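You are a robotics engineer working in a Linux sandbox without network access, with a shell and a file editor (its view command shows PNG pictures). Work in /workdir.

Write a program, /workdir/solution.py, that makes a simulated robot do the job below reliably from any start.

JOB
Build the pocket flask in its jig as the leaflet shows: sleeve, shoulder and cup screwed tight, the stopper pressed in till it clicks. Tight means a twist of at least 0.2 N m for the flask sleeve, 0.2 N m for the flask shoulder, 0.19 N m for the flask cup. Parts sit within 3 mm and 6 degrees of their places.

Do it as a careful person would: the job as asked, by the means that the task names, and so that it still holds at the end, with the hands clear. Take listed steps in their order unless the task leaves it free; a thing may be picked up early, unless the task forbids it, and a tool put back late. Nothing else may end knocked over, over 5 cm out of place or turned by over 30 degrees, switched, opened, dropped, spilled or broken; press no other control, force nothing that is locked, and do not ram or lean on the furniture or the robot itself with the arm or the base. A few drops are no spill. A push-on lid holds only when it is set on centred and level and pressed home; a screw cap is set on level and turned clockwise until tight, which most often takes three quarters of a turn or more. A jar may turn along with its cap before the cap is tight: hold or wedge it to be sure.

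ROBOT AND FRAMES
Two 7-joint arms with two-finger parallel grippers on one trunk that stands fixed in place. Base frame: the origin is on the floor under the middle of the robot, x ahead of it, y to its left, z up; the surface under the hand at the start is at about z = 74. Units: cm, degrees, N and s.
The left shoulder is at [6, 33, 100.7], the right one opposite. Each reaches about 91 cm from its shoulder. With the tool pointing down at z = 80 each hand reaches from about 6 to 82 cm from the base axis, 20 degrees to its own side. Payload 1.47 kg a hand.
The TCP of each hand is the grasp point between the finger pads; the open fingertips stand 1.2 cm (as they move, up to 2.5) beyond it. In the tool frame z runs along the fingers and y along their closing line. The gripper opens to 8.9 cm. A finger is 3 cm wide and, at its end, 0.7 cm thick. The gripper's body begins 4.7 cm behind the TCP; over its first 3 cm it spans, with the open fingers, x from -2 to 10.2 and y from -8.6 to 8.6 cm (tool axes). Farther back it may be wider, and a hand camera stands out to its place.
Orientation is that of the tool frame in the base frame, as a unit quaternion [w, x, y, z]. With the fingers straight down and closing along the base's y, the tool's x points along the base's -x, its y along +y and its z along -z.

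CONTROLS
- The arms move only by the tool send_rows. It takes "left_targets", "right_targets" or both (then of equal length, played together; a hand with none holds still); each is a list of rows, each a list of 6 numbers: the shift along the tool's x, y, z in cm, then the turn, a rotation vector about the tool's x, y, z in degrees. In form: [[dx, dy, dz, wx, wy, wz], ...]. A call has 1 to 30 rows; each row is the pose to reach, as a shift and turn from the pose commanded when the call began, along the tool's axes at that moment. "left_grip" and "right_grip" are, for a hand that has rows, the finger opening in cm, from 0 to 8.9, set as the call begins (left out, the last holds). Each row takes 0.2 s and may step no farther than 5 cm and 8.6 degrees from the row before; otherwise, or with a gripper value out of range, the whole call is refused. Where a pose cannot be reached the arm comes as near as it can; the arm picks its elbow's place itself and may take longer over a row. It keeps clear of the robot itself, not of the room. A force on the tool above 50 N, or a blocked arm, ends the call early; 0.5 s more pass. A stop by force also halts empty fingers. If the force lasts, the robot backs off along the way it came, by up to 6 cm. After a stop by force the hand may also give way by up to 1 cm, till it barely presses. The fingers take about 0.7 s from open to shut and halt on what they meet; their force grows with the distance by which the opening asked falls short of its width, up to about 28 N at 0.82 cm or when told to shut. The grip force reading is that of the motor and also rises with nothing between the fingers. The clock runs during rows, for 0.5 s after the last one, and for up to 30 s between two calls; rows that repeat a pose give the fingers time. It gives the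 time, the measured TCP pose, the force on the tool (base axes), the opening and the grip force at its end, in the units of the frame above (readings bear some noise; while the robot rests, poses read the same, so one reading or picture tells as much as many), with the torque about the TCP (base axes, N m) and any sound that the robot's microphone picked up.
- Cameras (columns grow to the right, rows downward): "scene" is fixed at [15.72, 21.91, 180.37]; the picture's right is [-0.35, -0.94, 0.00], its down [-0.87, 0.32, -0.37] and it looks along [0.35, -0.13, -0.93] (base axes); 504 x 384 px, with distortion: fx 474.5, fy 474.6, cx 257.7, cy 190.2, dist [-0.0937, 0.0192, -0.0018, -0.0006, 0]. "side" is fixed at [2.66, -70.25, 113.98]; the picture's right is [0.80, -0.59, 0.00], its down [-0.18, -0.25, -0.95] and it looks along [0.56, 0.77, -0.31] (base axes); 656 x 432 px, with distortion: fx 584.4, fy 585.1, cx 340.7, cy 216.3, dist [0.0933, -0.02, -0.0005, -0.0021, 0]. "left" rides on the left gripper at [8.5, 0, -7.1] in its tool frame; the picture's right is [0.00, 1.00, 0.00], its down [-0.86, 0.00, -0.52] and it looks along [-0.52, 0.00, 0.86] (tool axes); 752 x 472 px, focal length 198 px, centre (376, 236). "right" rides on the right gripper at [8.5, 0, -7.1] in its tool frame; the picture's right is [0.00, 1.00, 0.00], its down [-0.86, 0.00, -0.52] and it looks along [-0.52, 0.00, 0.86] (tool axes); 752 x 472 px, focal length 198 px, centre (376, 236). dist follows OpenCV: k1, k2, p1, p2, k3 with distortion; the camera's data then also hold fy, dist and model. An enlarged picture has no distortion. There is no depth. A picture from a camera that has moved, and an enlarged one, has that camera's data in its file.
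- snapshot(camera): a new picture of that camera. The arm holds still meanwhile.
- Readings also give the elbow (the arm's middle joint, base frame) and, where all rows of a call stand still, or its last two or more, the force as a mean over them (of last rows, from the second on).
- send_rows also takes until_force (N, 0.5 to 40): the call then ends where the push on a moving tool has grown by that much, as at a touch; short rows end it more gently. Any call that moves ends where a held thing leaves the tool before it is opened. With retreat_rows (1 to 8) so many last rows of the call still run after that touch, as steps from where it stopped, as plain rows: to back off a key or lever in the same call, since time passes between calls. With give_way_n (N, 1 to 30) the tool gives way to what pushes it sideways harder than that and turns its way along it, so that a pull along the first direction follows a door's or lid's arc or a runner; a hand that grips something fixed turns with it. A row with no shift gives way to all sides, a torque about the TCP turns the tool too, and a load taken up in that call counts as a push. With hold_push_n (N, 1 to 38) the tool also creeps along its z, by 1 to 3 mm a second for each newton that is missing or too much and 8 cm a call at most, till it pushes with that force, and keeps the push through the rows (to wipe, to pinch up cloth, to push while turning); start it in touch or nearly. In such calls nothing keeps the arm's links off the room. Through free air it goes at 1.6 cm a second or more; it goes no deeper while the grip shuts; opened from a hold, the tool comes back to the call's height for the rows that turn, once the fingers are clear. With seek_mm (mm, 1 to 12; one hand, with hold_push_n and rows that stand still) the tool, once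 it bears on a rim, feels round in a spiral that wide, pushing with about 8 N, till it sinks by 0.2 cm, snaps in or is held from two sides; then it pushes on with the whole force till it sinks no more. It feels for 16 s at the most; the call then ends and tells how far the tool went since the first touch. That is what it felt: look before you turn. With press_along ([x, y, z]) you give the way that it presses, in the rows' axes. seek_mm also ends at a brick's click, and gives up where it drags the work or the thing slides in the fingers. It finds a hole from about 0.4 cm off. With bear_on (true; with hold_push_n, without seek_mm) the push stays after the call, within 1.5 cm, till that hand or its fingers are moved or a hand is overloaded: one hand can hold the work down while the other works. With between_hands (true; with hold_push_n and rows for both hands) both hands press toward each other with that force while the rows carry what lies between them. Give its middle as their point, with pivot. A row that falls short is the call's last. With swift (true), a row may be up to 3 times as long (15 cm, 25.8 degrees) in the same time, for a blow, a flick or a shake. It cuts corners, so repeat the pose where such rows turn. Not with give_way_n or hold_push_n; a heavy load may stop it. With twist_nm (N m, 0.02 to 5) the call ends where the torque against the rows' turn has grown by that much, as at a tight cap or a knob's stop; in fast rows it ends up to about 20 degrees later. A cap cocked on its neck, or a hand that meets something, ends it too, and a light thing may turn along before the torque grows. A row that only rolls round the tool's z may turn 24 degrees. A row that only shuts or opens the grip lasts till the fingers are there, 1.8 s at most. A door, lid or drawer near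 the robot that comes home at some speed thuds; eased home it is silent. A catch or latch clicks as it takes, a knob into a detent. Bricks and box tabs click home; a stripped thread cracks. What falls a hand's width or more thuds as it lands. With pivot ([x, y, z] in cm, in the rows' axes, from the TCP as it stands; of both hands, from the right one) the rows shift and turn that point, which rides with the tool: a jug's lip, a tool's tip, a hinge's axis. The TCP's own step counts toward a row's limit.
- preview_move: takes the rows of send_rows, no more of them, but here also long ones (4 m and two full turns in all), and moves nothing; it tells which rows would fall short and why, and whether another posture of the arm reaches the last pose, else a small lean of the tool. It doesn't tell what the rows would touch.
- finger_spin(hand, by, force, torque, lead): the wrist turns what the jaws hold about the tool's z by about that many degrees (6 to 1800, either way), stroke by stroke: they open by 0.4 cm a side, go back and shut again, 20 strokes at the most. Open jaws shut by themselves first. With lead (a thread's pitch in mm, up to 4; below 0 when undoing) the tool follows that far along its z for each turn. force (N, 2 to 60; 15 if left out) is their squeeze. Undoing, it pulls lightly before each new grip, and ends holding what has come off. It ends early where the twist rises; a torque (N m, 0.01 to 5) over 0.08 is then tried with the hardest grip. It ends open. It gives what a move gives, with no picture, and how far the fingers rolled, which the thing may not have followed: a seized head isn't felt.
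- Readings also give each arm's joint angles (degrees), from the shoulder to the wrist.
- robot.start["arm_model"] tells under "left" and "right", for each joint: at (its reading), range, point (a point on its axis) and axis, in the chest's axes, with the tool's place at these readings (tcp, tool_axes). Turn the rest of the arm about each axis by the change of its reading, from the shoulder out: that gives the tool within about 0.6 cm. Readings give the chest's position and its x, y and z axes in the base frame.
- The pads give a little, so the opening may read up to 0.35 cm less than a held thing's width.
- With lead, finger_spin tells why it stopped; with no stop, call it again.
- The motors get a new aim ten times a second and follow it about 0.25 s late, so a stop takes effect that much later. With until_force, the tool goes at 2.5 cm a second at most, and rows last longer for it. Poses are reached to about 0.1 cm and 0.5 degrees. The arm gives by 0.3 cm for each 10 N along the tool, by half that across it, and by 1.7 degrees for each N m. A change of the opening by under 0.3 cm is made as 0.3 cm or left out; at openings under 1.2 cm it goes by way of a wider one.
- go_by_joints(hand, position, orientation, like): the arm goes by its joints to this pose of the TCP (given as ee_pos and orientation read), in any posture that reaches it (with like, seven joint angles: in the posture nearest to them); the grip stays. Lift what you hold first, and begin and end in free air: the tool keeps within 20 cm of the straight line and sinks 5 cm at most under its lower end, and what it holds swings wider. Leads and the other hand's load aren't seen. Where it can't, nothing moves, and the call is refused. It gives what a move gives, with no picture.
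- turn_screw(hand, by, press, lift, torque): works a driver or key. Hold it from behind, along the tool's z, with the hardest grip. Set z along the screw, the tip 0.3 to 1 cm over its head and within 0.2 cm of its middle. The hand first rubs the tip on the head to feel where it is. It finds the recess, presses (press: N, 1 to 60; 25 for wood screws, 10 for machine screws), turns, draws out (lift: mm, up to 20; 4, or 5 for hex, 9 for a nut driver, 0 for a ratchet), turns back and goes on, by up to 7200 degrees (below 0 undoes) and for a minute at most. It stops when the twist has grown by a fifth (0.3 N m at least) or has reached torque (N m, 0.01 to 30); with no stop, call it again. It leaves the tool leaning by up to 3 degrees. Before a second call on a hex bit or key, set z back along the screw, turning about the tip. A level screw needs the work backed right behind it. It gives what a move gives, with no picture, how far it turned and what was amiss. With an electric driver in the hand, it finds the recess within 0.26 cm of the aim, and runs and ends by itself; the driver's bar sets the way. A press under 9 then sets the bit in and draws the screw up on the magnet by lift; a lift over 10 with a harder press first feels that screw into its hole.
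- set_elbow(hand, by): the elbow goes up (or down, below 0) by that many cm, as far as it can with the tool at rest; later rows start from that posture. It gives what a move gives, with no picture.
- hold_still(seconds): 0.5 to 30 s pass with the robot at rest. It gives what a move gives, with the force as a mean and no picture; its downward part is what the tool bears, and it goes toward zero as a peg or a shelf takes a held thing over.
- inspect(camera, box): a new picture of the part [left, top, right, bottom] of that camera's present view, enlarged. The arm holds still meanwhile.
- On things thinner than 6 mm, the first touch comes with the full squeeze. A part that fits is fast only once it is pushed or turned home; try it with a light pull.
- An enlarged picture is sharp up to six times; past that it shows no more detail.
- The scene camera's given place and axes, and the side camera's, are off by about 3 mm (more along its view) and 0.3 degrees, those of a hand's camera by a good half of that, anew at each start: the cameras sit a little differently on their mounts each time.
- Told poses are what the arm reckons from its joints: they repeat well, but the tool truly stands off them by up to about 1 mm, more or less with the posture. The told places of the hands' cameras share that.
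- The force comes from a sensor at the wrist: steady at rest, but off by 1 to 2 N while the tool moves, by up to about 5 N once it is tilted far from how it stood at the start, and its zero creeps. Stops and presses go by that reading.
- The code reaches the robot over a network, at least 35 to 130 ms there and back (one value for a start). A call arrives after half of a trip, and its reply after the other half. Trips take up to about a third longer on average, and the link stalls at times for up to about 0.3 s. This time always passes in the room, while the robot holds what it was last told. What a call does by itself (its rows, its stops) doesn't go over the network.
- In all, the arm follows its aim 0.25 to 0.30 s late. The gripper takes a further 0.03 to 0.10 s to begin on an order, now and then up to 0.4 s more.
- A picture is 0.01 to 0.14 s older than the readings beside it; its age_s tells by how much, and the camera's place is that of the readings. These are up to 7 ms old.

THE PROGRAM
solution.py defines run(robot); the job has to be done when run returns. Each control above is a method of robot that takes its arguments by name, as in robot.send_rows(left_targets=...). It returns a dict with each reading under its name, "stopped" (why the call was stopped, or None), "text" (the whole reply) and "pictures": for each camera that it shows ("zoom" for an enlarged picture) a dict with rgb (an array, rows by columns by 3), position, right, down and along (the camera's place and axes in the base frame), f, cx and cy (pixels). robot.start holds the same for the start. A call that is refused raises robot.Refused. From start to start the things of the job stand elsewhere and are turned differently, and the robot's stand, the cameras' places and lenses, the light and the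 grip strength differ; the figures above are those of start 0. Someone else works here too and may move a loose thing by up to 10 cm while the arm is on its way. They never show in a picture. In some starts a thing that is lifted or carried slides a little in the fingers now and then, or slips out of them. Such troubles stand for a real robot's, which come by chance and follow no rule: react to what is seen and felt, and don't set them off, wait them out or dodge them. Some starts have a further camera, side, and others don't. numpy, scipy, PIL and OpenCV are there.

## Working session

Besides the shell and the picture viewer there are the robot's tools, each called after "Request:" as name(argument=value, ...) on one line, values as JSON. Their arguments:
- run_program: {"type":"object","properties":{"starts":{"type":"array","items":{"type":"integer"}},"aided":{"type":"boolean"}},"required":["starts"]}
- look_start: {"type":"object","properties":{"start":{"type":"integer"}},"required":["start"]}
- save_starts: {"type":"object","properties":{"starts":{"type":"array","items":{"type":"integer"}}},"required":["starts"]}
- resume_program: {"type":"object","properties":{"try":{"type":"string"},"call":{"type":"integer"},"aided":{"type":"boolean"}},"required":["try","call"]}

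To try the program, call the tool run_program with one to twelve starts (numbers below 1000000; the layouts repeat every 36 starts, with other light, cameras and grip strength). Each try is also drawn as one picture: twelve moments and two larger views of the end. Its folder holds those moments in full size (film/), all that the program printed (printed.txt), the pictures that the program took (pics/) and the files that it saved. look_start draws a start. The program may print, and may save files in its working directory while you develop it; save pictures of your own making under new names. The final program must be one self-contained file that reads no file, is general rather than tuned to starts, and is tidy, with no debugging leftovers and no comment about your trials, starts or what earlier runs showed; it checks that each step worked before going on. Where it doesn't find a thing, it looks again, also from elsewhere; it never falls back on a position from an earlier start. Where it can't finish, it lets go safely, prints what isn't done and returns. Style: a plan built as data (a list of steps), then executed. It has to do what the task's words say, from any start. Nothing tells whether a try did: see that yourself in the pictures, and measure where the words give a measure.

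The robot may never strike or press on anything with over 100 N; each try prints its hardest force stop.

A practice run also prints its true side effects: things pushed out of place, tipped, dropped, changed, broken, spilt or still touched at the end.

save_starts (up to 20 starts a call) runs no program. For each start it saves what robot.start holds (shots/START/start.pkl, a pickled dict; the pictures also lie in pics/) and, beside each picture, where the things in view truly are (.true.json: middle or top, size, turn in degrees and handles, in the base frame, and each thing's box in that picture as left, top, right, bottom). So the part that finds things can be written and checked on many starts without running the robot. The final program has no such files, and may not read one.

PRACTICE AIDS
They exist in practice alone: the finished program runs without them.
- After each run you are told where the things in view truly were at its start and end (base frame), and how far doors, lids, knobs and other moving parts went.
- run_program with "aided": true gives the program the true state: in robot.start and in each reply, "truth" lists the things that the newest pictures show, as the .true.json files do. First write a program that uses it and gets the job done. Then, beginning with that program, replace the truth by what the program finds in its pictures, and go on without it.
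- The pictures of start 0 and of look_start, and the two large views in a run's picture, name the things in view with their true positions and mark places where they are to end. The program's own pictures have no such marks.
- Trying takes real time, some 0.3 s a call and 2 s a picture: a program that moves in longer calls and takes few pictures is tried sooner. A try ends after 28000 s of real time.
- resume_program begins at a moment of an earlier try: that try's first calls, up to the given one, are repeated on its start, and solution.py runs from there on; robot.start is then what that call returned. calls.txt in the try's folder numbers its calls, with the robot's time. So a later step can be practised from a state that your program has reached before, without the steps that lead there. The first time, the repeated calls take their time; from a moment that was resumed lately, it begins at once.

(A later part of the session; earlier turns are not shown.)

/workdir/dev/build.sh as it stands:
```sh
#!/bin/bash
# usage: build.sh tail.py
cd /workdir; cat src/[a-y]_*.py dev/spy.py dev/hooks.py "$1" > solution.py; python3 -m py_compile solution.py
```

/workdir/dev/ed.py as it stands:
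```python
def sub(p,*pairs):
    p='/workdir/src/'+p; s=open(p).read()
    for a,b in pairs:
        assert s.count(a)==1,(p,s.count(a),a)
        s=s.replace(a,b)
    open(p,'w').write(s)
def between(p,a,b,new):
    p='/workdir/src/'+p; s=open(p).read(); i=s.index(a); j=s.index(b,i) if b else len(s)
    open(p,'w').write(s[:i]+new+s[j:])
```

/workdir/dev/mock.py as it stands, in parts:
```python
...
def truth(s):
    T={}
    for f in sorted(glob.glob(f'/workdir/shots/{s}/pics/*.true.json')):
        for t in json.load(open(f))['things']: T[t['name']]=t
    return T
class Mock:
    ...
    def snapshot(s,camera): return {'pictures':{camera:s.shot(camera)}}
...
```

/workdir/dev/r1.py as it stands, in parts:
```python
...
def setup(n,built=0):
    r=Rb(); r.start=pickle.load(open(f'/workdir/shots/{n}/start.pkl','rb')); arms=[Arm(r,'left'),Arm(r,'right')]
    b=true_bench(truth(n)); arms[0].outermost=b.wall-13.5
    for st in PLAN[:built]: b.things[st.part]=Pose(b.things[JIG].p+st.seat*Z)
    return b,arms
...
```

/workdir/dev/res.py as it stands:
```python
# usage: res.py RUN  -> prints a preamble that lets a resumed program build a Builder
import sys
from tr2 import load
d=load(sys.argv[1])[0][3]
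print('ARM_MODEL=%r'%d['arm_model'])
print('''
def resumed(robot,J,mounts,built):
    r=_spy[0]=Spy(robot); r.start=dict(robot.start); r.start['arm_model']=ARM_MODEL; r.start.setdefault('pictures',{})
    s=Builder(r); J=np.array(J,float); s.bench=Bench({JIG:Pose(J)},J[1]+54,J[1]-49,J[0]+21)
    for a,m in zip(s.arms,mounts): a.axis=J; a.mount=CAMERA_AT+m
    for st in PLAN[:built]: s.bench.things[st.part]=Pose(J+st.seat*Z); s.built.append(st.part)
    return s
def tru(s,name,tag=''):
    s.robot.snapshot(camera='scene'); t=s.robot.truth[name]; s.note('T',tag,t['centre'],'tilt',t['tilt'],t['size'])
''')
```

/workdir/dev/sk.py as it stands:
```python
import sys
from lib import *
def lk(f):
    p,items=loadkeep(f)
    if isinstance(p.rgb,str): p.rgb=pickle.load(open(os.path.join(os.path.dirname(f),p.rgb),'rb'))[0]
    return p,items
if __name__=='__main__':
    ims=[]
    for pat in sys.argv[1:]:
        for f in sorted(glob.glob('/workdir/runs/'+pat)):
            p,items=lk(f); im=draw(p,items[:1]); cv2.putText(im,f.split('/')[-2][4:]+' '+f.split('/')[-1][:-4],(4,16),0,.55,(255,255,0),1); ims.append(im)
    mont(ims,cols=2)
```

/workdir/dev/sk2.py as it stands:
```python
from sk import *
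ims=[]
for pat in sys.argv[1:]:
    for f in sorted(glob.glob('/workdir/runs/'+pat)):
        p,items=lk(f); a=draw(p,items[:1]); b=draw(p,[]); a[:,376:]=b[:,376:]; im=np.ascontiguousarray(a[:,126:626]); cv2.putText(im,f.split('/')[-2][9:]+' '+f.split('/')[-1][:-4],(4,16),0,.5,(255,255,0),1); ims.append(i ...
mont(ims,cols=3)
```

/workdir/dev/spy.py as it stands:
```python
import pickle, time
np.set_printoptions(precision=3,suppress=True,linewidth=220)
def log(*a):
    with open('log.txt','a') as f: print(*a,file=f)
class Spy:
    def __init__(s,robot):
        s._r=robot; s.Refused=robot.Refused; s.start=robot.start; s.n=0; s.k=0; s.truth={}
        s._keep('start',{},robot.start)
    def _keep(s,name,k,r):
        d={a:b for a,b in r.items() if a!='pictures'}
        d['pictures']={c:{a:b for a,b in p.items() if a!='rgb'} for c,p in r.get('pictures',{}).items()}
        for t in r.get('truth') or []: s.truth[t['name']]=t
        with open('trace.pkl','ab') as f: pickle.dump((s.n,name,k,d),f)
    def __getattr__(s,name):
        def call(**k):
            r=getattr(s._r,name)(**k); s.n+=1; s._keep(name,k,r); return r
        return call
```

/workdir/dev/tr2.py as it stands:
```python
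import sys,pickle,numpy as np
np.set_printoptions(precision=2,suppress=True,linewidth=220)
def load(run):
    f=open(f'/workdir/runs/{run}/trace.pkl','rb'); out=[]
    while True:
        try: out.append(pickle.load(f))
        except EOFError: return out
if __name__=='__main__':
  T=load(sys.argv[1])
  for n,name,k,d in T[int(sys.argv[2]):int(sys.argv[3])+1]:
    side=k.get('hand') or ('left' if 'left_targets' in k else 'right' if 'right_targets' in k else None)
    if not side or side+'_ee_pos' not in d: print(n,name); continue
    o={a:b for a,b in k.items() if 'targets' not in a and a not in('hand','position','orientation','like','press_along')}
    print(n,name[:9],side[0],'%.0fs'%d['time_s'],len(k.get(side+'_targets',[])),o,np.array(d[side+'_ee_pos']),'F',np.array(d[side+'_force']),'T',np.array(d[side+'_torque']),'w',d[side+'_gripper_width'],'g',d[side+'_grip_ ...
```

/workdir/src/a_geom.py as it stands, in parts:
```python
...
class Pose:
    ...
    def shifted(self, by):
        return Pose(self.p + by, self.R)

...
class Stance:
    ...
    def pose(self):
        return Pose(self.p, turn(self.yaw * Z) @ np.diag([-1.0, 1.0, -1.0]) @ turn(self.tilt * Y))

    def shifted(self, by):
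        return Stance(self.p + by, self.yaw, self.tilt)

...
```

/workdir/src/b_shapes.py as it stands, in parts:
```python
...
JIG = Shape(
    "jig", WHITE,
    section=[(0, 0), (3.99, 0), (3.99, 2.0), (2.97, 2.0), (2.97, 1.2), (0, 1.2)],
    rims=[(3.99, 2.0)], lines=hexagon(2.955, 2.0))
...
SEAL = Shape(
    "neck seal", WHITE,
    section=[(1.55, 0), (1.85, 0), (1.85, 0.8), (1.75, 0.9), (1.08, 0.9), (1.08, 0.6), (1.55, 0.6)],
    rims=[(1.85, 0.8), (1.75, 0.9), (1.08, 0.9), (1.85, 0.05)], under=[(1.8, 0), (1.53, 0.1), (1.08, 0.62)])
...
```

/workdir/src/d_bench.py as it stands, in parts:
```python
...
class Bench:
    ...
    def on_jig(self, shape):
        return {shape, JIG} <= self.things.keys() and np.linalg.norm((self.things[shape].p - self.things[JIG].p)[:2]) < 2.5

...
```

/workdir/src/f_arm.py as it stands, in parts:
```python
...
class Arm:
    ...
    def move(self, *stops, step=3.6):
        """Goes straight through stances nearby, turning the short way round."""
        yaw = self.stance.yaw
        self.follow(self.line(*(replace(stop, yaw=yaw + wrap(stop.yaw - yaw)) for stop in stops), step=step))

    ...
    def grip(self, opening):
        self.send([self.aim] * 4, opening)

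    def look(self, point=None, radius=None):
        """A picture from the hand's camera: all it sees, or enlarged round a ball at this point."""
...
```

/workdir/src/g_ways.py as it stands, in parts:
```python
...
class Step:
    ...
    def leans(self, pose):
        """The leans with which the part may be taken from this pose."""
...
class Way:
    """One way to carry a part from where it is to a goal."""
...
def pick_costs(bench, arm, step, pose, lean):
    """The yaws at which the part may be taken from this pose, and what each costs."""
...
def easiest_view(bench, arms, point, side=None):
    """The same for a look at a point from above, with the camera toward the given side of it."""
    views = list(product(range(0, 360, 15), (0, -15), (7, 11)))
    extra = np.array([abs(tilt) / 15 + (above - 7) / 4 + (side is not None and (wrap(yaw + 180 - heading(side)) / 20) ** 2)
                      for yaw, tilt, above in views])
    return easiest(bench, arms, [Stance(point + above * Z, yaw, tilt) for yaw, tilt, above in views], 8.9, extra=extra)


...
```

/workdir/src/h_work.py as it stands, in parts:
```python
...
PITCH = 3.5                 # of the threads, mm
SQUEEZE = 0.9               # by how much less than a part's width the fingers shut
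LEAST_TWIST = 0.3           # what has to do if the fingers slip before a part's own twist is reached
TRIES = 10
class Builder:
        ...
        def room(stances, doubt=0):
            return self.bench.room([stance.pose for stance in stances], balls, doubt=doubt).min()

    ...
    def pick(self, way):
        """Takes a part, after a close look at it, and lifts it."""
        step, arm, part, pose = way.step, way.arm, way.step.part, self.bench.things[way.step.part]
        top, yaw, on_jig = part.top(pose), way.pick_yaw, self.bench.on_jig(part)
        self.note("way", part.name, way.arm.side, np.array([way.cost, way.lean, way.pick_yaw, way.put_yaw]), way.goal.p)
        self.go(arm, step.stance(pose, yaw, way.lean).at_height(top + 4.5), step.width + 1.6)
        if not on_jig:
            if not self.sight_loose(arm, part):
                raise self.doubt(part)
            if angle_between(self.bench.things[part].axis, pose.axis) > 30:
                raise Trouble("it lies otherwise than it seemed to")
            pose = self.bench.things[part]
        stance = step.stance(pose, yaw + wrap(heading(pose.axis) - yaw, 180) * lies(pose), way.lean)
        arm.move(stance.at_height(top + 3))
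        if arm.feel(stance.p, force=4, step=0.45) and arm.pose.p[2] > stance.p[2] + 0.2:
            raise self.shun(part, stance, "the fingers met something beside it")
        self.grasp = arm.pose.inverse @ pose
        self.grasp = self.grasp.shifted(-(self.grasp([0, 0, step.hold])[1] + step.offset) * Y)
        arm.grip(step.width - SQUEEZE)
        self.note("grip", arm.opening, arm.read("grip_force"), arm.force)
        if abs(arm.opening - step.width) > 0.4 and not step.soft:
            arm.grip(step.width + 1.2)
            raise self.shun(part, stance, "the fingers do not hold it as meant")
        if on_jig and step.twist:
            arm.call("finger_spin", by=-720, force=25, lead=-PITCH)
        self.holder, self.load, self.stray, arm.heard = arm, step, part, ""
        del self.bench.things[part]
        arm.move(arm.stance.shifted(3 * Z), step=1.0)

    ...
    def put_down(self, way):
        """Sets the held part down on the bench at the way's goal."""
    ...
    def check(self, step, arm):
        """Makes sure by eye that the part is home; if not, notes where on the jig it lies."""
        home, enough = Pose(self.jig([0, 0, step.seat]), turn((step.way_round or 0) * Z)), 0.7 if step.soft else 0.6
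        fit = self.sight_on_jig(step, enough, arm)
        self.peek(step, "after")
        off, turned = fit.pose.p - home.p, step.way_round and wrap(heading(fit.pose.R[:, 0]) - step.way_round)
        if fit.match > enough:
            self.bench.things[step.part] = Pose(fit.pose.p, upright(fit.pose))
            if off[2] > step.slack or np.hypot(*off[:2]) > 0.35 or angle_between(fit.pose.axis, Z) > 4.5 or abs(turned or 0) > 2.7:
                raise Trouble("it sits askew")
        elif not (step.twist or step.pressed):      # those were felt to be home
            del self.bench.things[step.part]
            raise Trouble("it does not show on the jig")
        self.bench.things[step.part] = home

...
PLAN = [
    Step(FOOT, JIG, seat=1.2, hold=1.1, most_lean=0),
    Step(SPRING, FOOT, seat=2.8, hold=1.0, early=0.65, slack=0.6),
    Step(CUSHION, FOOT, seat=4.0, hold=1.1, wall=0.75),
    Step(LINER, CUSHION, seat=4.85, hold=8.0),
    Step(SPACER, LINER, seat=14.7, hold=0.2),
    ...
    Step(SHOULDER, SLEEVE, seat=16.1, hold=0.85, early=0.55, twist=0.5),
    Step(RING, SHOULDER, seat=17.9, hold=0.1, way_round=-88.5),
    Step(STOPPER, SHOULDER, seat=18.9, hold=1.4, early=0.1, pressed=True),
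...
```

```bash
cd /workdir; grep  "neck.seal\|\] check\|\] put\|\] grip" runs/026_start166/log.txt | sed -n '/way neck seal/,/way flask shoulder/p' | grep -v SURVEY| cut -c1-150 | head -42; echo; grep -A14 "way carrying" runs/026_start163/log.txt | grep "check\|held" | cut -c1-150; head -12 runs/026_start145/log.txt | cut -c1-200
```

```text
 [181 557s] way neck seal left [  0.571   0.    130.    130.   ] [61.62   8.947 90.75 ]
    fit k036_184_neck_seal_sight_loose moved [-0.043 -0.014  0.   ] tilt 0.0 yaw 0.0 match 0.95
 [184 568s] loose neck seal [55.057 26.586 74.45 ] [0. 0. 1.] 0.95
 [187 574s] grip 2.88 1.7 [ 0.63 -0.27  0.49]
    fit k037_190_neck_seal_sight_held moved [ 0.135 -0.132  0.229] tilt 0.0 yaw -7.4 match 0.12
    fit k038_190_neck_seal_sight_held moved [ 0.077 -0.059  0.054] tilt 0.3 yaw -7.2 match 0.14
 [190 579s] TROUBLE neck seal it does not show between the fingers
    fit k039_193_neck_seal_sight_held moved [-0.038 -0.059 -0.001] tilt 0.0 yaw -87.2 match 0.11
    fit k040_193_neck_seal_sight_held moved [-0.195 -0.161  0.336] tilt 5.5 yaw -87.1 match 0.13
    fit k041_232_neck_seal_closely moved [ 0.15   0.119 -0.28 ] tilt 0.4 yaw 0.0 match 0.89
    fit k042_232_neck_seal_closely moved [ 0.01   0.168 -0.284] tilt 8.7 yaw 154.3 match 0.90
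    fit k043_232_neck_seal_closely moved [ 0.244  0.09  -0.468] tilt 9.9 yaw -90.4 match 0.50
    fit k044_232_neck_seal_closely moved [ 0.167  0.226 -0.553] tilt 5.4 yaw -169.3 match 0.45
    fit k045_232_neck_seal_closely moved [ 0.211  0.137 -0.469] tilt 7.9 yaw -127.1 match 0.42
    fit k046_232_neck_seal_closely moved [ 0.135  0.12  -0.265] tilt 3.6 yaw -135.3 match 0.29
    fit k047_232_neck_seal_closely moved [ 0.471  0.405 -0.897] tilt 10.4 yaw -134.0 match 0.53
    fit k048_232_neck_seal_closely moved [ 0.218  0.167 -0.524] tilt 2.6 yaw -137.7 match 0.49
    fit k049_232_neck_seal_closely moved [-0.062  0.002 -0.02 ] tilt 6.9 yaw -119.8 match 0.41
    fit k050_232_neck_seal_closely moved [ 0.025  0.025 -0.017] tilt 4.0 yaw -128.6 match 0.37
    fit k051_232_neck_seal_closely moved [-0.109 -0.169  0.271] tilt 4.1 yaw 180.0 match 0.49
    fit k052_232_neck_seal_closely moved [-0.117 -0.097  0.187] tilt 3.1 yaw -26.0 match 0.40
 [232 688s] loose neck seal [55.135 26.707 74.45 ] [0. 0. 1.] 0.9
 [232 688s] way neck seal left [  0.569   0.    130.    130.   ] [61.62   8.947 90.75 ]
    fit k053_235_neck_seal_sight_loose moved [-0.056  0.061  0.   ] tilt 0.0 yaw 109.9 match 0.93
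 [235 697s] loose neck seal [55.279 26.668 74.45 ] [0. 0. 1.] 0.93
 [238 702s] grip 2.83 1.0 [ 0.85 -0.09  0.98]
    fit k054_241_neck_seal_sight_held moved [ 0.039 -0.049  0.111] tilt 0.0 yaw 114.4 match 0.11
    fit k055_241_neck_seal_sight_held moved [ 0.123 -0.124  0.122] tilt 2.2 yaw 114.4 match 0.16
 [241 707s] TROUBLE neck seal it does not show between the fingers
    fit k056_244_neck_seal_sight_held moved [-0.078 -0.053  0.136] tilt 0.0 yaw 34.5 match 0.15
    fit k057_244_neck_seal_sight_held moved [-0.098 -0.119  0.104] tilt 1.9 yaw 33.9 match 0.14
    fit k058_283_neck_seal_closely moved [ 0.141  0.138 -0.255] tilt 0.4 yaw 0.0 match 0.89
    fit k059_283_neck_seal_closely moved [ 0.002  0.192 -0.27 ] tilt 8.7 yaw 154.3 match 0.89
    fit k060_283_neck_seal_closely moved [ 0.376  0.092 -0.68 ] tilt 16.9 yaw -91.2 match 0.59
    fit k061_283_neck_seal_closely moved [ 0.297  0.231 -0.761] tilt 6.7 yaw -106.5 match 0.40
    fit k062_283_neck_seal_closely moved [ 0.302  0.25  -0.863] tilt 8.6 yaw -139.6 match 0.44
    fit k063_283_neck_seal_closely moved [ 0.154  0.124 -0.196] tilt 4.1 yaw -135.0 match 0.36
    fit k064_283_neck_seal_closely moved [ 0.421  0.448 -0.865] tilt 9.8 yaw -133.5 match 0.52
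    fit k065_283_neck_seal_closely moved [-0.081 -0.07   0.04 ] tilt 6.0 yaw -136.5 match 0.39
    fit k066_283_neck_seal_closely moved [-0.104 -0.061  0.047] tilt 5.3 yaw -150.0 match 0.41
    fit k067_283_neck_seal_closely moved [ 0.232  0.232 -0.613] tilt 5.6 yaw 76.6 match 0.45
    fit k068_283_neck_seal_closely moved [ 0.019  0.03  -0.125] tilt 5.6 yaw -180.0 match 0.49

    fit k043_213_carrying_ring_sight_held moved [0.048 0.022 0.075] tilt 0.0 yaw -91.6 match 0.85
 [219 646s] check [ 0.041  0.017 -0.063] 1.3 -92.4 0.82
    fit k046_229_carrying_ring_sight_held moved [-0.005 -0.025  0.027] tilt 0.0 yaw -91.8 match 0.75
 [235 682s] check [ 0.054  0.041 -0.065] 0.4 -90.5 0.79
    fit k050_245_flask_stopper_sight_held moved [-0.003 -0.028 -0.063] tilt 0.0 yaw -0.1 match 0.90
SURVEY [66.6  4. ] wall 54.0 rack -48.8 leaflet 17.0
    ring[51.6 43.  74.6] seal[64.8 -3.4 74.4] beake[ 48.2 -28.   75.3] cushi[51.8 20.2 75.1] sleev[53.4  5.2 76.9][1.  0.1 0. ] liner[61.2 24.4 80.2] stopp[77.6 12.8 75.3] cup[ 65.  -11.8  76. ] ring[
    fit k001_039_sleeves_end_sight_sleeve moved [ 0.064 -0.08   0.091] tilt 0.5 yaw 5.0 match 0.71
 [39 136s] end 0.1 0.71 0.07
    fit k002_041_glass_liner_sight_loose moved [0.032 0.004 0.   ] tilt 0.0 yaw 0.0 match 0.56
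 [41 142s] loose glass liner [61.032 24.104 80.25 ] [0. 0. 1.] 0.56
    fit k003_045_jig_calibrate moved [ 0.008 -0.043  0.095] tilt 0.0 yaw 0.1 match 1.00
    fit k004_047_jig_calibrate moved [-0.051  0.049  0.091] tilt 0.0 yaw 0.0 match 0.98
    fit k005_051_jig_calibrate moved [ 0.011 -0.042  0.138] tilt 0.0 yaw -0.0 match 1.00
    fit k006_053_jig_calibrate moved [0.012 0.086 0.122] tilt 0.0 yaw 0.1 match 0.91
 [53 192s] way flask foot right [  1.427   0.    130.    130.   ] [66.44   3.975 75.2  ]
    fit k007_058_flask_foot_sight_loose moved [-0.04  -0.029  0.   ] tilt 0.0 yaw 0.0 match 0.94
```

```bash
cd /workdir; grep -v "    fit" runs/026_start166/log.txt | sed -n '/way neck seal/,/way flask shoulder/p' | grep -v "SURVEY\|^    "| cut -c1-120 | sed -n '8,40p'; for r in runs/02[36]*; do echo -n "${r#runs/} "; grep -A6 "way neck seal" $r/log.txt | grep "\] grip" | sed 's/.*grip//' | tr '\n' ';'; echo; done; cd dev; python3 sk2.py '026_start166/k037*' '026_start166/k054*' '026_start166/k036*' '026_start166/k1[01]*seal_sight_held*'
```

```text
 [238 702s] grip 2.83 1.0 [ 0.85 -0.09  0.98]
 [241 707s] TROUBLE neck seal it does not show between the fingers
 [283 814s] loose neck seal [55.234 26.636 74.45 ] [0. 0. 1.] 0.89
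 [283 814s] way neck seal left [  0.569   0.    130.    130.   ] [61.62   8.947 90.75 ]
 [286 824s] loose neck seal [55.4   26.593 74.45 ] [0. 0. 1.] 0.94
 [289 830s] grip 2.92 1.1 [0.12 0.03 0.74]
 [292 834s] TROUBLE neck seal it does not show between the fingers
 [336 943s] loose neck seal [55.185 26.645 74.45 ] [0. 0. 1.] 0.88
 [336 943s] way neck seal left [  0.569   0.    130.    130.   ] [61.62   8.947 90.75 ]
 [339 953s] loose neck seal [55.358 26.613 74.45 ] [0. 0. 1.] 0.94
 [342 958s] grip 2.88 1.3 [-0.11  0.09  0.59]
 [345 963s] TROUBLE neck seal it does not show between the fingers
 [388 1071s] loose neck seal [54.809 16.938 74.45 ] [0. 0. 1.] 0.92
 [388 1071s] way neck seal left [  0.579   0.    280.    280.   ] [61.62   8.947 90.75 ]
 [393 1091s] loose neck seal [54.828 17.14  74.45 ] [0. 0. 1.] 0.94
 [396 1096s] grip 2.83 1.6 [-0.06 -0.08  0.88]
 [403 1108s] put [-0.133  0.078 17.402] [-0.24  0.15  0.44]
 [407 1113s] check [-0.08   0.016  0.03 ] 0.9 0.0 0.94
 [407 1113s] way flask shoulder left [  0.564   0.    130.    130.   ] [61.62   8.947 90.1  ]
023_start109  2.83 0.9 [ 0.42 -0.52  1.55];
023_start110  2.85 1.7 [0.25 0.04 0.38];
023_start119  2.75 0.1 [ 0.27  0.72 -0.07]; 2.85 1.1 [-0.22  0.52  0.21];
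023_start120  2.83 1.7 [-0.03  0.11  0.36];
023_start131 
023_start137  2.81 1.3 [0.42 0.67 1.95];
023_start138  2.85 1.5 [-0.78 -0.14  0.25];
023_start141  2.89 1.5 [ 0.06 -0.23  1.49];
026_start145  2.92 1.9 [-0.5  -0.85  2.67];
026_start150  2.84 0.9 [-0.02 -0.4   1.  ];
026_start152 
026_start156  2.84 0.7 [0.17 0.25 0.6 ];
026_start158  2.88 1.4 [-0.12  0.43  1.28];
026_start159 
026_start162  2.81 1.2 [-0.87 -0.21  1.16];
026_start163  2.84 1.0 [ 0.72 -0.21  0.54];
026_start164 
026_start166  2.88 1.7 [ 0.63 -0.27  0.49]; 2.83 1.0 [ 0.85 -0.09  0.98]; 2.92 1.1 [0.12 0.03 0.74]; 2.88 1.3 [-0.11  0.09  0.59]; 2.83 1.6 [-0.06 -0.08  0.88];
026_start167  2.86 1.7 [-0.03  0.44  0.49]; 2.86 0.9 [-0.2  -0.1   1.27];
026_start176 grep: runs/026_start159/log.txt: No such file or directory
grep: runs/026_start164/log.txt: No such file or directory
grep: runs/026_start176/log.txt: No such file or directory
```

View /workdir/m.png

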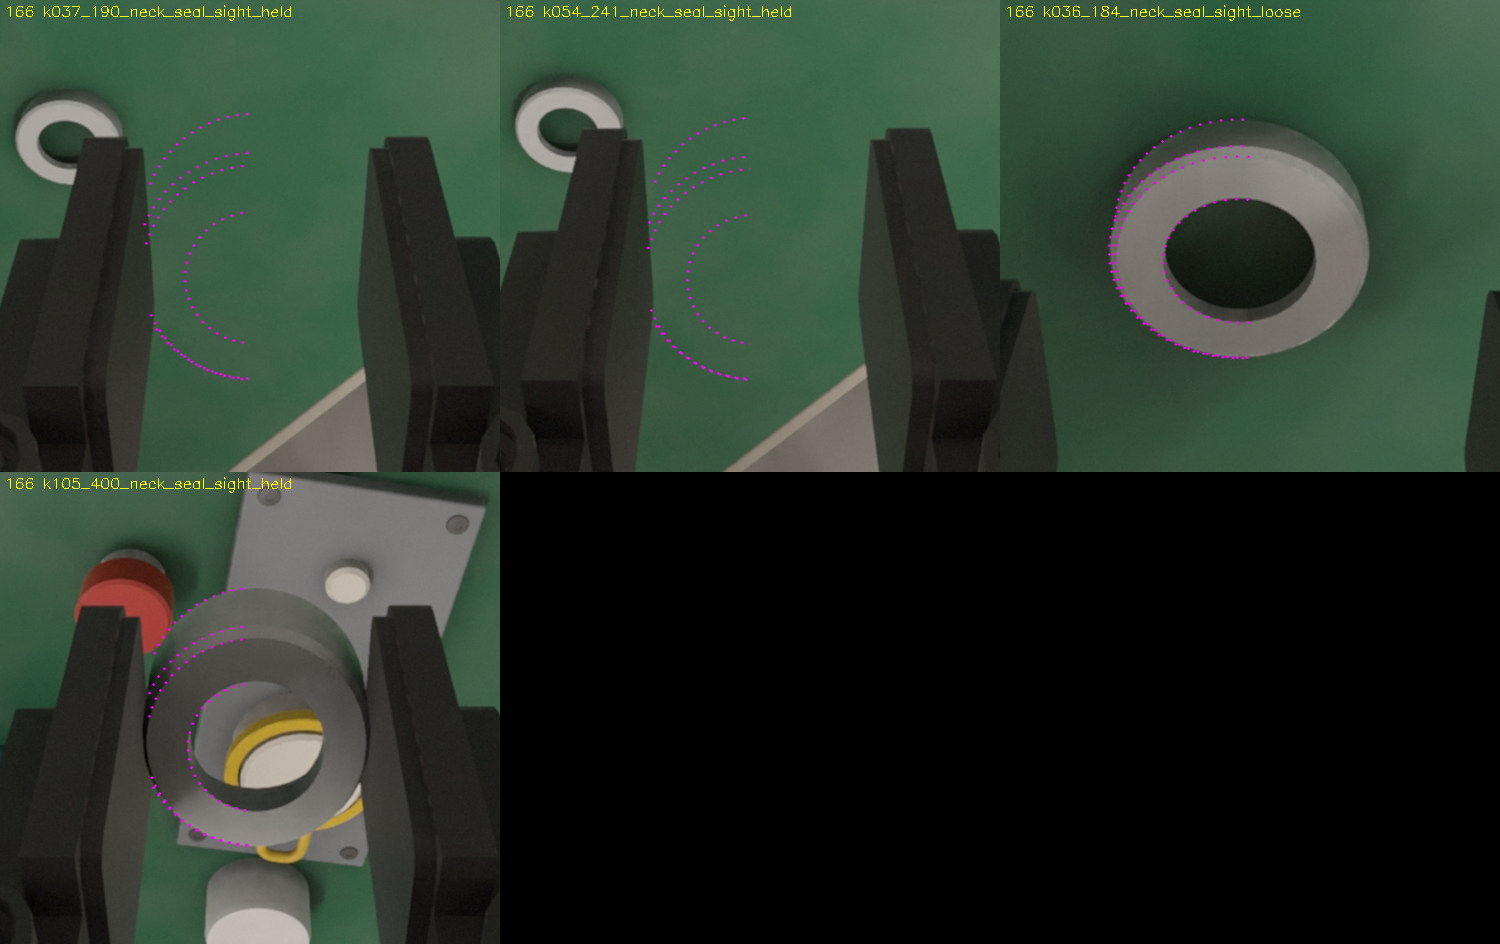

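```bash
cd /workdir/dev; python3 res.py 026_start166 > e11.py; cat >> e11.py <<'E'
def run(robot):
    global SQUEEZE
    s=resumed(robot,[61.62,8.947,74],[np.zeros(3)]*2,6); arm=s.arms[0]; s.bench.flat=None
    for sq,hold in [(0.9,.2),(1.3,.2),(0.9,.2),(1.3,.2),(1.7,.2),(0.9,.1),(0.6,.2),(1.7,.2)]:
        SQUEEZE=sq; step=replace(PLAN[6],hold=hold)
        s.robot.snapshot(camera='scene'); c=s.robot.truth['neck seal']['centre']; s.bench.things[SEAL]=Pose(np.array([c[0],c[1],74.]))
        way=Way(0,step,arm,0,130,130,Pose(np.array([55.06,26.59,74.])))
        try:
            s.pick(way); arm.look(); t=s.robot.truth['neck seal']; s.note('SQ',sq,hold,'lifted',t['centre'],t['tilt'],t['size'],arm.pose.p)
            st=arm.stance; arm.move(st.shifted(6*Z)); arm.move(st.shifted(6*Z+6*X)); arm.move(st.shifted(6*Z),st); arm.look(); t=s.robot.truth['neck seal']; s.note('SQ moved',t['centre'],t['tilt'])
            s.put_down(way)
        except Trouble as e: s.note('TROUBLE',e); s.holder=None
E
cd ..; dev/build.sh dev/e11.py
```

```text
(no output)
```

Request:
resume_program(try="026_start166", call=183, aided=true)

```text
start 166: the program ran to its end; ended at 763 s after 156 calls; force stops 0; side effects: none; picture: runs/027_start166/film.png
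truly, at the start (base frame, cm): flask foot middle [71.4, 1.6, 75.6], turned -128.0 degrees; foot spring middle [75.8, -14.5, 74.8], turned 19.0 degrees; liner cushion middle [56.0, 18.9, 75.1], turned -168.0 degrees; slim glass liner middle [80.2, 36.6, 80.2], turned 119.0 degrees; spacer ring middle [61.2, 44.6, 74.6], turned 14.0 degrees; neck seal middle [54.9, 26.7, 74.4], turned -154.0 degrees; carrying ring middle [67.5, -15.5, 76.3], turned -90.0 degrees; inner beaker middle [67.6, -24.3, 75.3], turned -89.0 degrees; flask sleeve middle [74.2, 16.5, 76.9], turned 38.0 degrees; flask shoulder middle [50.0, 10.3, 76.0], turned 67.0 degrees; flask stopper middle [60.2, -8.3, 75.3], turned -134.0 degrees; flask cup middle [56.3, -20.1, 76.0], turned -8.0 degrees; temperature probe middle [42.7, -41.4, 74.7], turned 0.0 degrees; temperature probe middle [50.7, -41.4, 74.7], turned 0.0 degrees; temperature probe middle [46.7, -42.6, 74.7], turned 0.0 degrees
truly, at the end (base frame, cm): flask foot middle [61.5, 9.0, 76.8], turned -151.0 degrees; foot spring middle [61.5, 9.0, 77.6], turned 23.0 degrees; liner cushion middle [61.5, 9.0, 79.1], turned -170.0 degrees; slim glass liner middle [61.5, 8.9, 85.1], turned 117.0 degrees; spacer ring middle [61.5, 8.9, 89.3], turned 4.0 degrees; neck seal middle [55.1, 26.5, 74.4], turned -156.0 degrees; carrying ring middle [67.5, -15.5, 76.3], turned -90.0 degrees; inner beaker middle [67.6, -24.3, 75.3], turned -89.0 degrees; flask sleeve middle [61.5, 9.0, 84.1], turned 101.0 degrees; flask shoulder middle [50.0, 10.3, 76.0], turned 67.0 degrees; flask stopper middle [60.2, -8.3, 75.3], turned -134.0 degrees; flask cup middle [56.3, -20.1, 76.0], turned -8.0 degrees; temperature probe middle [42.7, -41.4, 74.7],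 turned 0.0 degrees; temperature probe middle [50.7, -41.4, 74.7], turned 0.0 degrees; temperature probe middle [46.7, -42.6, 74.7], turned 0.0 degrees; temperature probe middle [54.7, -42.6, 74.7], turned 0.0 degrees
```

```bash
cd /workdir; grep "SQ\|grip\|TROUB" runs/027_start166/log.txt | cut -c1-150
```

```text
 [6 574s] grip 2.88 1.7 [ 0.24 -0.34  0.58]
 [8 576s] SQ 0.9 0.2 lifted [55.0, 26.8, 74.4] 0 [3.7, 3.7, 0.9] [54.83 26.78 79.62]
 [12 581s] SQ moved [55.0, 26.8, 74.4] 0
 [26 599s] grip 2.48 1.8 [ 0.81 -0.34  0.87]
 [28 601s] SQ 1.3 0.2 lifted [55.0, 26.7, 77.4] 0 [3.7, 3.7, 0.9] [55.1  26.84 79.69]
 [32 605s] SQ moved [55.0, 26.8, 77.4] 0
 [45 623s] grip 2.83 1.0 [ 0.32 -0.78  1.01]
 [47 625s] SQ 0.9 0.2 lifted [55.1, 26.4, 75.1] 9 [3.7, 3.7, 0.9] [55.17 26.52 79.6 ]
 [51 629s] SQ moved [55.3, 26.4, 74.4] 0
 [65 648s] grip 2.48 2.5 [0.36 0.28 1.87]
 [67 649s] SQ 1.3 0.2 lifted [55.3, 26.5, 77.3] 0 [3.7, 3.7, 0.9] [55.33 26.55 79.69]
 [71 654s] SQ moved [55.2, 26.4, 77.4] 0
 [84 672s] grip 2.16 4.0 [ 0.04 -0.12  1.08]
 [86 674s] SQ 1.7 0.2 lifted [55.1, 26.4, 77.4] 1 [3.7, 3.7, 0.9] [55.2  26.52 79.62]
 [90 678s] SQ moved [55.1, 26.4, 77.4] 0
 [103 697s] grip 2.65 2.0 [ 0.49 -0.61  1.8 ]
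 [105 698s] SQ 0.9 0.1 lifted [54.9, 26.7, 74.4] 0 [3.7, 3.7, 0.9] [55.04 26.73 79.56]
 [109 703s] SQ moved [54.9, 26.7, 74.4] 0
 [123 721s] grip 3.19 2.1 [ 0.07 -0.3   0.4 ]
 [125 723s] SQ 0.6 0.2 lifted [55.3, 26.9, 74.4] 0 [3.7, 3.7, 0.9] [54.94 26.73 79.71]
 [129 727s] SQ moved [55.3, 26.9, 74.4] 0
 [143 746s] grip 2.16 3.6 [ 0.6  -0.18  1.43]
 [145 747s] SQ 1.7 0.2 lifted [55.2, 26.8, 77.4] 0 [3.7, 3.7, 0.9] [55.26 26.98 79.67]
 [149 752s] SQ moved [55.2, 26.8, 77.4] 0
```

```bash
cd /workdir; cat > /tmp/p.py <<'E'
import sys; sys.path.insert(0,'/workdir/dev')
from ed import *
sub('h_work.py',
('''SQUEEZE = 0.9               # by how much less than a part's width the fingers shut
''',''),
('arm.grip(step.width - SQUEEZE)','arm.grip(step.width - (1.4 if step.soft else 0.9))'),
('way_round=-88.5','way_round=-89'),('abs(turned or 0) > 2.7','abs(turned or 0) > 2.5'))
E
python3 /tmp/p.py; cd dev; cat > r4.py <<'E'
from r1 import *
n=int(sys.argv[1]); k=int(sys.argv[2]); b,arms=setup(n,k); st=PLAN[k]; S=st.part; J=b.things[JIG].p
b.things={a:c for a,c in b.things.items() if a is JIG or b.on_jig(a)}; print('J',J,'wall',b.wall,'rack',b.rack,'leaflet',b.leaflet)
ys=np.arange(b.wall-3.2,-66,-5); print('   ',' '.join('%3d'%y for y in ys))
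for x in np.arange(95,24,-7.):
    row=''
    for y in ys:
        b.things[S]=Pose(np.array([x,y,74.]))
        if b.room([Pose(np.array([x,y,74.5]))],np.array([[0,0,0,2.]]),[S])[0]<0: row+='   #'; continue
        v=easiest_view(b,arms,np.array([x,y,75.2]))[0]
        c=min(pick_costs(b,a,st,b.things[S],l)[1].min() for a in arms for l in st.leans(b.things[S]))
        row+='  '+('V' if v>=100 else 'v' if v>6 else '.')+('P' if c>=100 else 'p' if c>6 else '.')
    print('%3d'%x,row,flush=True)
E
python3 r4.py 8 4
```

```text
J [61.45 14.   74.  ] wall 68.0 rack -35.0 leaflet 82.45
     64  59  54  49  44  39  34  29  24  19  14   9   4   0  -5 -10 -15 -20 -25 -30 -35 -40 -45 -50 -55 -60 -65
 95    #   #   #   #   #   #   #   #   #   #   #   #   #   #   #   #   #   #   #   #   #   #   #   #   #   #   #
 88    #   #   #   #   #   #   #   #   #   #   #   #   #   #   #   #   #   #   #   #   #   #   #   #   #   #   #
 81    #   #   #   #   #   #   #   #   #   #   #   #   #   #   #   #   #   #   #   #   #   #   #   #   #   #   #
 74    #  ..  ..  ..  ..  ..  ..  ..  ..  ..  ..  ..  V.  ..  ..  ..  ..  ..  ..  ..   #   #   #   #   #   #   #
 67    #  ..  ..  ..  ..  ..   #   #   #   #   #   #  ..   #   #   #   #  ..  ..  ..   #   #   #   #   #   #   #
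 60    #  ..  ..  ..  ..  ..  ..  ..  ..   #   #   #  ..  ..  ..  ..  ..  ..  ..  ..   #   #   #   #   #   #   #
 53    #  ..  ..  ..  ..  ..  ..  ..  ..  ..  ..  ..  ..  ..  ..  ..  ..  ..  ..  ..   #   #   #   #   #   #   #
 46    #  ..  ..  ..  ..  ..  ..  ..  ..  ..  ..  ..  ..  ..  ..  ..  ..  ..  ..  ..   #   #   #   #   #   #   #
 39    #   #   #   #   #   #   #   #   #   #   #   #   #   #   #   #   #   #   #   #   #   #   #   #   #   #   #
 32    #   #   #   #   #   #   #   #   #   #   #   #   #   #   #   #   #   #   #   #   #   #   #   #   #   #   #
 25    #   #   #   #   #   #   #   #   #   #   #   #   #   #   #   #   #   #   #   #   #   #   #   #   #   #   #
```

```bash
cd /workdir/dev; cat > r4.py <<'E'
from r1 import *
n=int(sys.argv[1]); k=int(sys.argv[2]); b,arms=setup(n,k); st=PLAN[k]; S=st.part; J=b.things[JIG].p
b.things={a:c for a,c in b.things.items() if a is JIG or b.on_jig(a)}; print('J',J,'wall',b.wall,'rack',b.rack,'leaflet',b.leaflet)
ys=np.r_[b.wall-.4-S.radius-np.array([0,1,2,3,5,8]),J[1]+np.array([35,10,-10,-35]),b.rack+S.radius+np.array([8,5,3,2,1,0])]; print('   ',' '.join('%3d'%y for y in ys))
for x in np.r_[b.leaflet-S.radius-np.array([0,1,2,4,7]),J[0]+np.array([0,-12,-18,-21])]:
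    row=''
    for y in ys:
        b.things[S]=Pose(np.array([x,y,74.]))
        v=easiest_view(b,arms,np.array([x,y,75.2]))[0]
        c=min(pick_costs(b,a,st,b.things[S],l)[1].min() for a in arms for l in st.leans(b.things[S]))
        row+='  '+('V' if v>=100 else 'v' if v>6 else '.')+('P' if c>=100 else 'p' if c>6 else '.')
    print('%3d'%x,row,flush=True)
E
python3 r4.py 8 4; python3 r4.py 23 9; cd ..; python3 - <<'E'
import sys; sys.path.insert(0,'dev')
from PIL import Image
import glob
print(sorted(glob.glob('runs/026_start152/film/*')))
E
```

```text
J [61.45 14.   74.  ] wall 68.0 rack -35.0 leaflet 82.45
     64  63  62  61  59  56  49  24   4 -21 -24 -27 -29 -30 -31 -32
 79   VP  VP  VP  VP  V.  V.  ..  ..  V.  ..  ..  ..  .p  .p  VP  VP
 78   VP  VP  Vp  V.  V.  ..  ..  ..  V.  ..  ..  ..  ..  ..  Vp  VP
 77   VP  VP  V.  V.  ..  ..  ..  ..  V.  ..  ..  ..  ..  ..  v.  V.
 75   VP  V.  V.  v.  ..  ..  ..  ..  V.  ..  ..  ..  ..  ..  v.  v.
 72   VP  V.  V.  ..  ..  ..  ..  ..  ..  ..  ..  ..  ..  ..  v.  v.
 61   VP  V.  V.  ..  ..  ..  ..  ..  ..  ..  ..  ..  ..  ..  v.  v.
 49   VP  V.  V.  ..  ..  ..  ..  ..  ..  ..  ..  ..  ..  ..  v.  v.
 43   VP  V.  V.  ..  ..  ..  ..  ..  ..  ..  ..  ..  ..  ..  v.  v.
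 40   VP  VP  VP  ..  ..  ..  ..  ..  ..  ..  ..  ..  ..  ..  vP  vP
J [66.45 -1.   74.  ] wall 53.0 rack -50.0 leaflet 87.45
     51  50  49  48  46  43  34   9 -11 -36 -40 -43 -45 -46 -47 -48
 85   VP  VP  VP  VP  Vp  V.  V.  V.  V.  V.  V.  V.  Vp  VP  VP  VP
 84   VP  VP  VP  VP  V.  V.  V.  V.  V.  V.  V.  V.  V.  VP  VP  VP
 83   VP  VP  VP  VP  V.  V.  V.  V.  V.  V.  V.  V.  V.  VP  VP  VP
 81   VP  VP  VP  V.  V.  ..  ..  V.  V.  ..  ..  ..  V.  V.  VP  VP
 78   VP  VP  V.  V.  ..  ..  ..  ..  ..  ..  ..  ..  ..  V.  V.  VP
 66   VP  VP  V.  V.  ..  ..  ..  ..  ..  ..  ..  ..  ..  v.  v.  Vp
 54   VP  VP  V.  V.  ..  ..  ..  ..  ..  ..  ..  ..  ..  v.  v.  Vp
 48   VP  VP  Vp  V.  ..  ..  ..  ..  ..  ..  ..  ..  ..  v.  v.  Vp
 45   VP  VP  VP  V.  ..  ..  ..  ..  ..  ..  ..  ..  ..  v.  v.  Vp
['runs/026_start152/film/00_0s.png', 'runs/026_start152/film/01_40s.png', 'runs/026_start152/film/02_89s.png', 'runs/026_start152/film/03_136s.png', 'runs/026_start152/film/04_200s.png', 'runs/026_start152/film/05_297s.png', 'runs/026_start152/film/06_372s.png', 'runs/026_start152/film/07_544s.png', 'runs/026_start152/film/08_748s.png', 'runs/026_start152/film/09_932s.png', 'runs/026_start152/film/10_1094s.png', 'runs/026_start152/film/11_1258s.png']
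```

View /workdir/runs/026_start152/film.png

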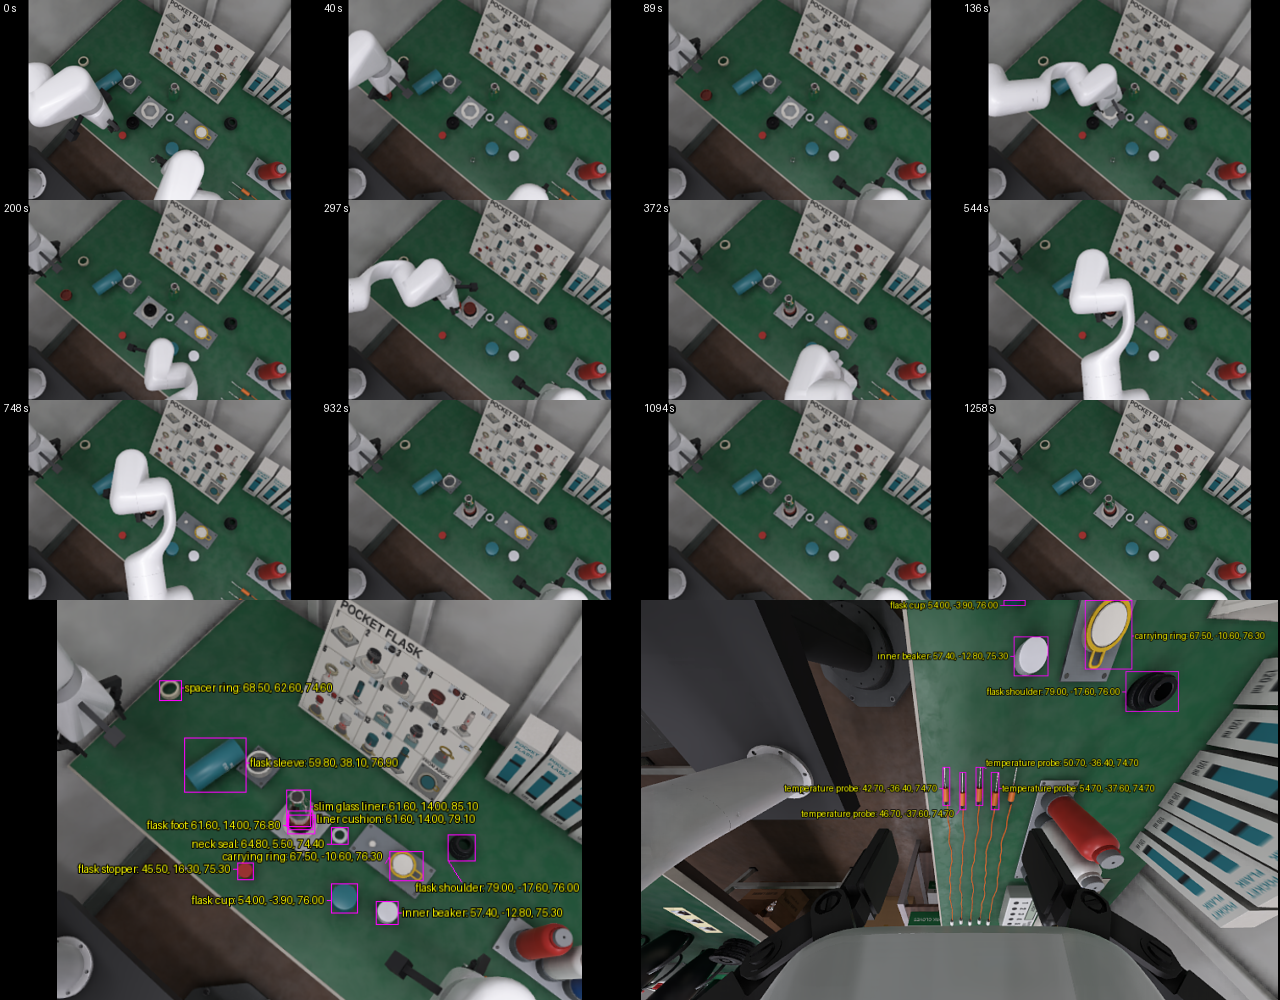

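```bash
cd /workdir; grep -v "    fit" runs/026_start145/log.txt | sed -n '5,12p' | cut -c1-160; cat dev/tr2.py; cd dev; python3 tr2.py 026_start145 57 68
```

```text
 [53 192s] way flask foot right [  1.427   0.    130.    130.   ] [66.44   3.975 75.2  ]
 [58 215s] loose flask foot [ 49.66  -11.429  75.6  ] [0. 0. 1.] 0.94
 [61 222s] grip 5.8 22.8 [-0.61 -0.22  0.84]
 [64 230s] TROUBLE flask foot stopped in row 3 (right hand): the force on the tool changed by as much as was asked; the commanded pose now lies on the row's lin
SURVEY [66.44   3.975] wall 53.8 rack -49.0 leaflet 17.0
    ring[51.6 43.  74.6] seal[64.8 -3.4 74.4] beake[ 48.2 -28.2  75.3] liner[61.  24.2 80.2] sleev[53.4  4.8 76.9][1.  0.1 0. ] cushi[51.8 20.2 75.1] stopp[77.6
 [107 346s] end 0.1 0.66 0.12
 [109 352s] loose glass liner [61.1   24.105 80.25 ] [0. 0. 1.] 0.67
import sys,pickle,numpy as np
np.set_printoptions(precision=2,suppress=True,linewidth=220)
def load(run):
    f=open(f'/workdir/runs/{run}/trace.pkl','rb'); out=[]
    while True:
        try: out.append(pickle.load(f))
        except EOFError: return out
if __name__=='__main__':
  T=load(sys.argv[1])
  for n,name,k,d in T[int(sys.argv[2]):int(sys.argv[3])+1]:
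    side=k.get('hand') or ('left' if 'left_targets' in k else 'right' if 'right_targets' in k else None)
    if not side or side+'_ee_pos' not in d: print(n,name); continue
    o={a:b for a,b in k.items() if 'targets' not in a and a not in('hand','position','orientation','like','press_along')}
    print(n,name[:9],side[0],'%.0fs'%d['time_s'],len(k.get(side+'_targets',[])),o,np.array(d[side+'_ee_pos']),'F',np.array(d[side+'_force']),'T',np.array(d[side+'_torque']),'w',d[side+'_gripper_width'],'g',d[side+'_grip_force'],(d['stopped'] or '')[:60],d.get('heard') or '')
57 send_rows r 215s 8 {'until_force': 5} [ 49.54 -11.17  81.77] F [-0.3 -0.1  0.3] T [ 0.02 -0.06  0.  ] w 7.4 g 0.1  
58 inspect
59 send_rows r 218s 3 {} [ 49.65 -11.39  80.19] F [-0.4  0.   0.2] T [ 0.01 -0.07  0.  ] w 7.4 g 0.1  
60 send_rows r 220s 9 {'until_force': 4} [ 49.69 -11.4   77.32] F [-0.4 -0.1  0.6] T [ 0.01 -0.08  0.  ] w 7.4 g 0.0  
61 send_rows r 222s 4 {'right_grip': 4.859999999999999} [ 49.69 -11.4   77.34] F [-0.6 -0.3  0.9] T [ 0.   -0.08  0.01] w 5.8 g 22.8  
62 send_rows r 224s 5 {} [ 49.71 -11.4   80.31] F [-0.2 -0.3 -0.3] T [ 0.05 -0.04  0.  ] w 5.8 g 22.9  
63 send_rows r 227s 11 {} [62.92  8.13 84.87] F [-0.2 -0.4 -0.1] T [ 0.07 -0.05  0.  ] w 5.8 g 22.9  
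64 send_rows r 230s 4 {'until_force': 5} [63.02  8.3  81.98] F [-0.8 -0.1  1.4] T [ 0.02  0.02 -0.01] w 5.8 g 22.5 stopped in row 3 (right hand): the force on the tool changed 
65 send_rows r 233s 9 {} [50.45 -4.08 84.92] F [-0.2 -0.5  0. ] T [ 0.08 -0.03  0.  ] w 5.8 g 22.9  
66 send_rows r 236s 4 {'until_force': 5} [50.4  -4.05 81.24] F [-0.3 -0.2  0.1] T [ 0.04 -0.04  0.02] w 5.8 g 23.1  
67 inspect
68 send_rows r 238s 3 {} [50.46 -4.05 80.35] F [-0.2 -0.4  0. ] T [ 0.07 -0.04  0.01] w 5.8 g 23.2  
```

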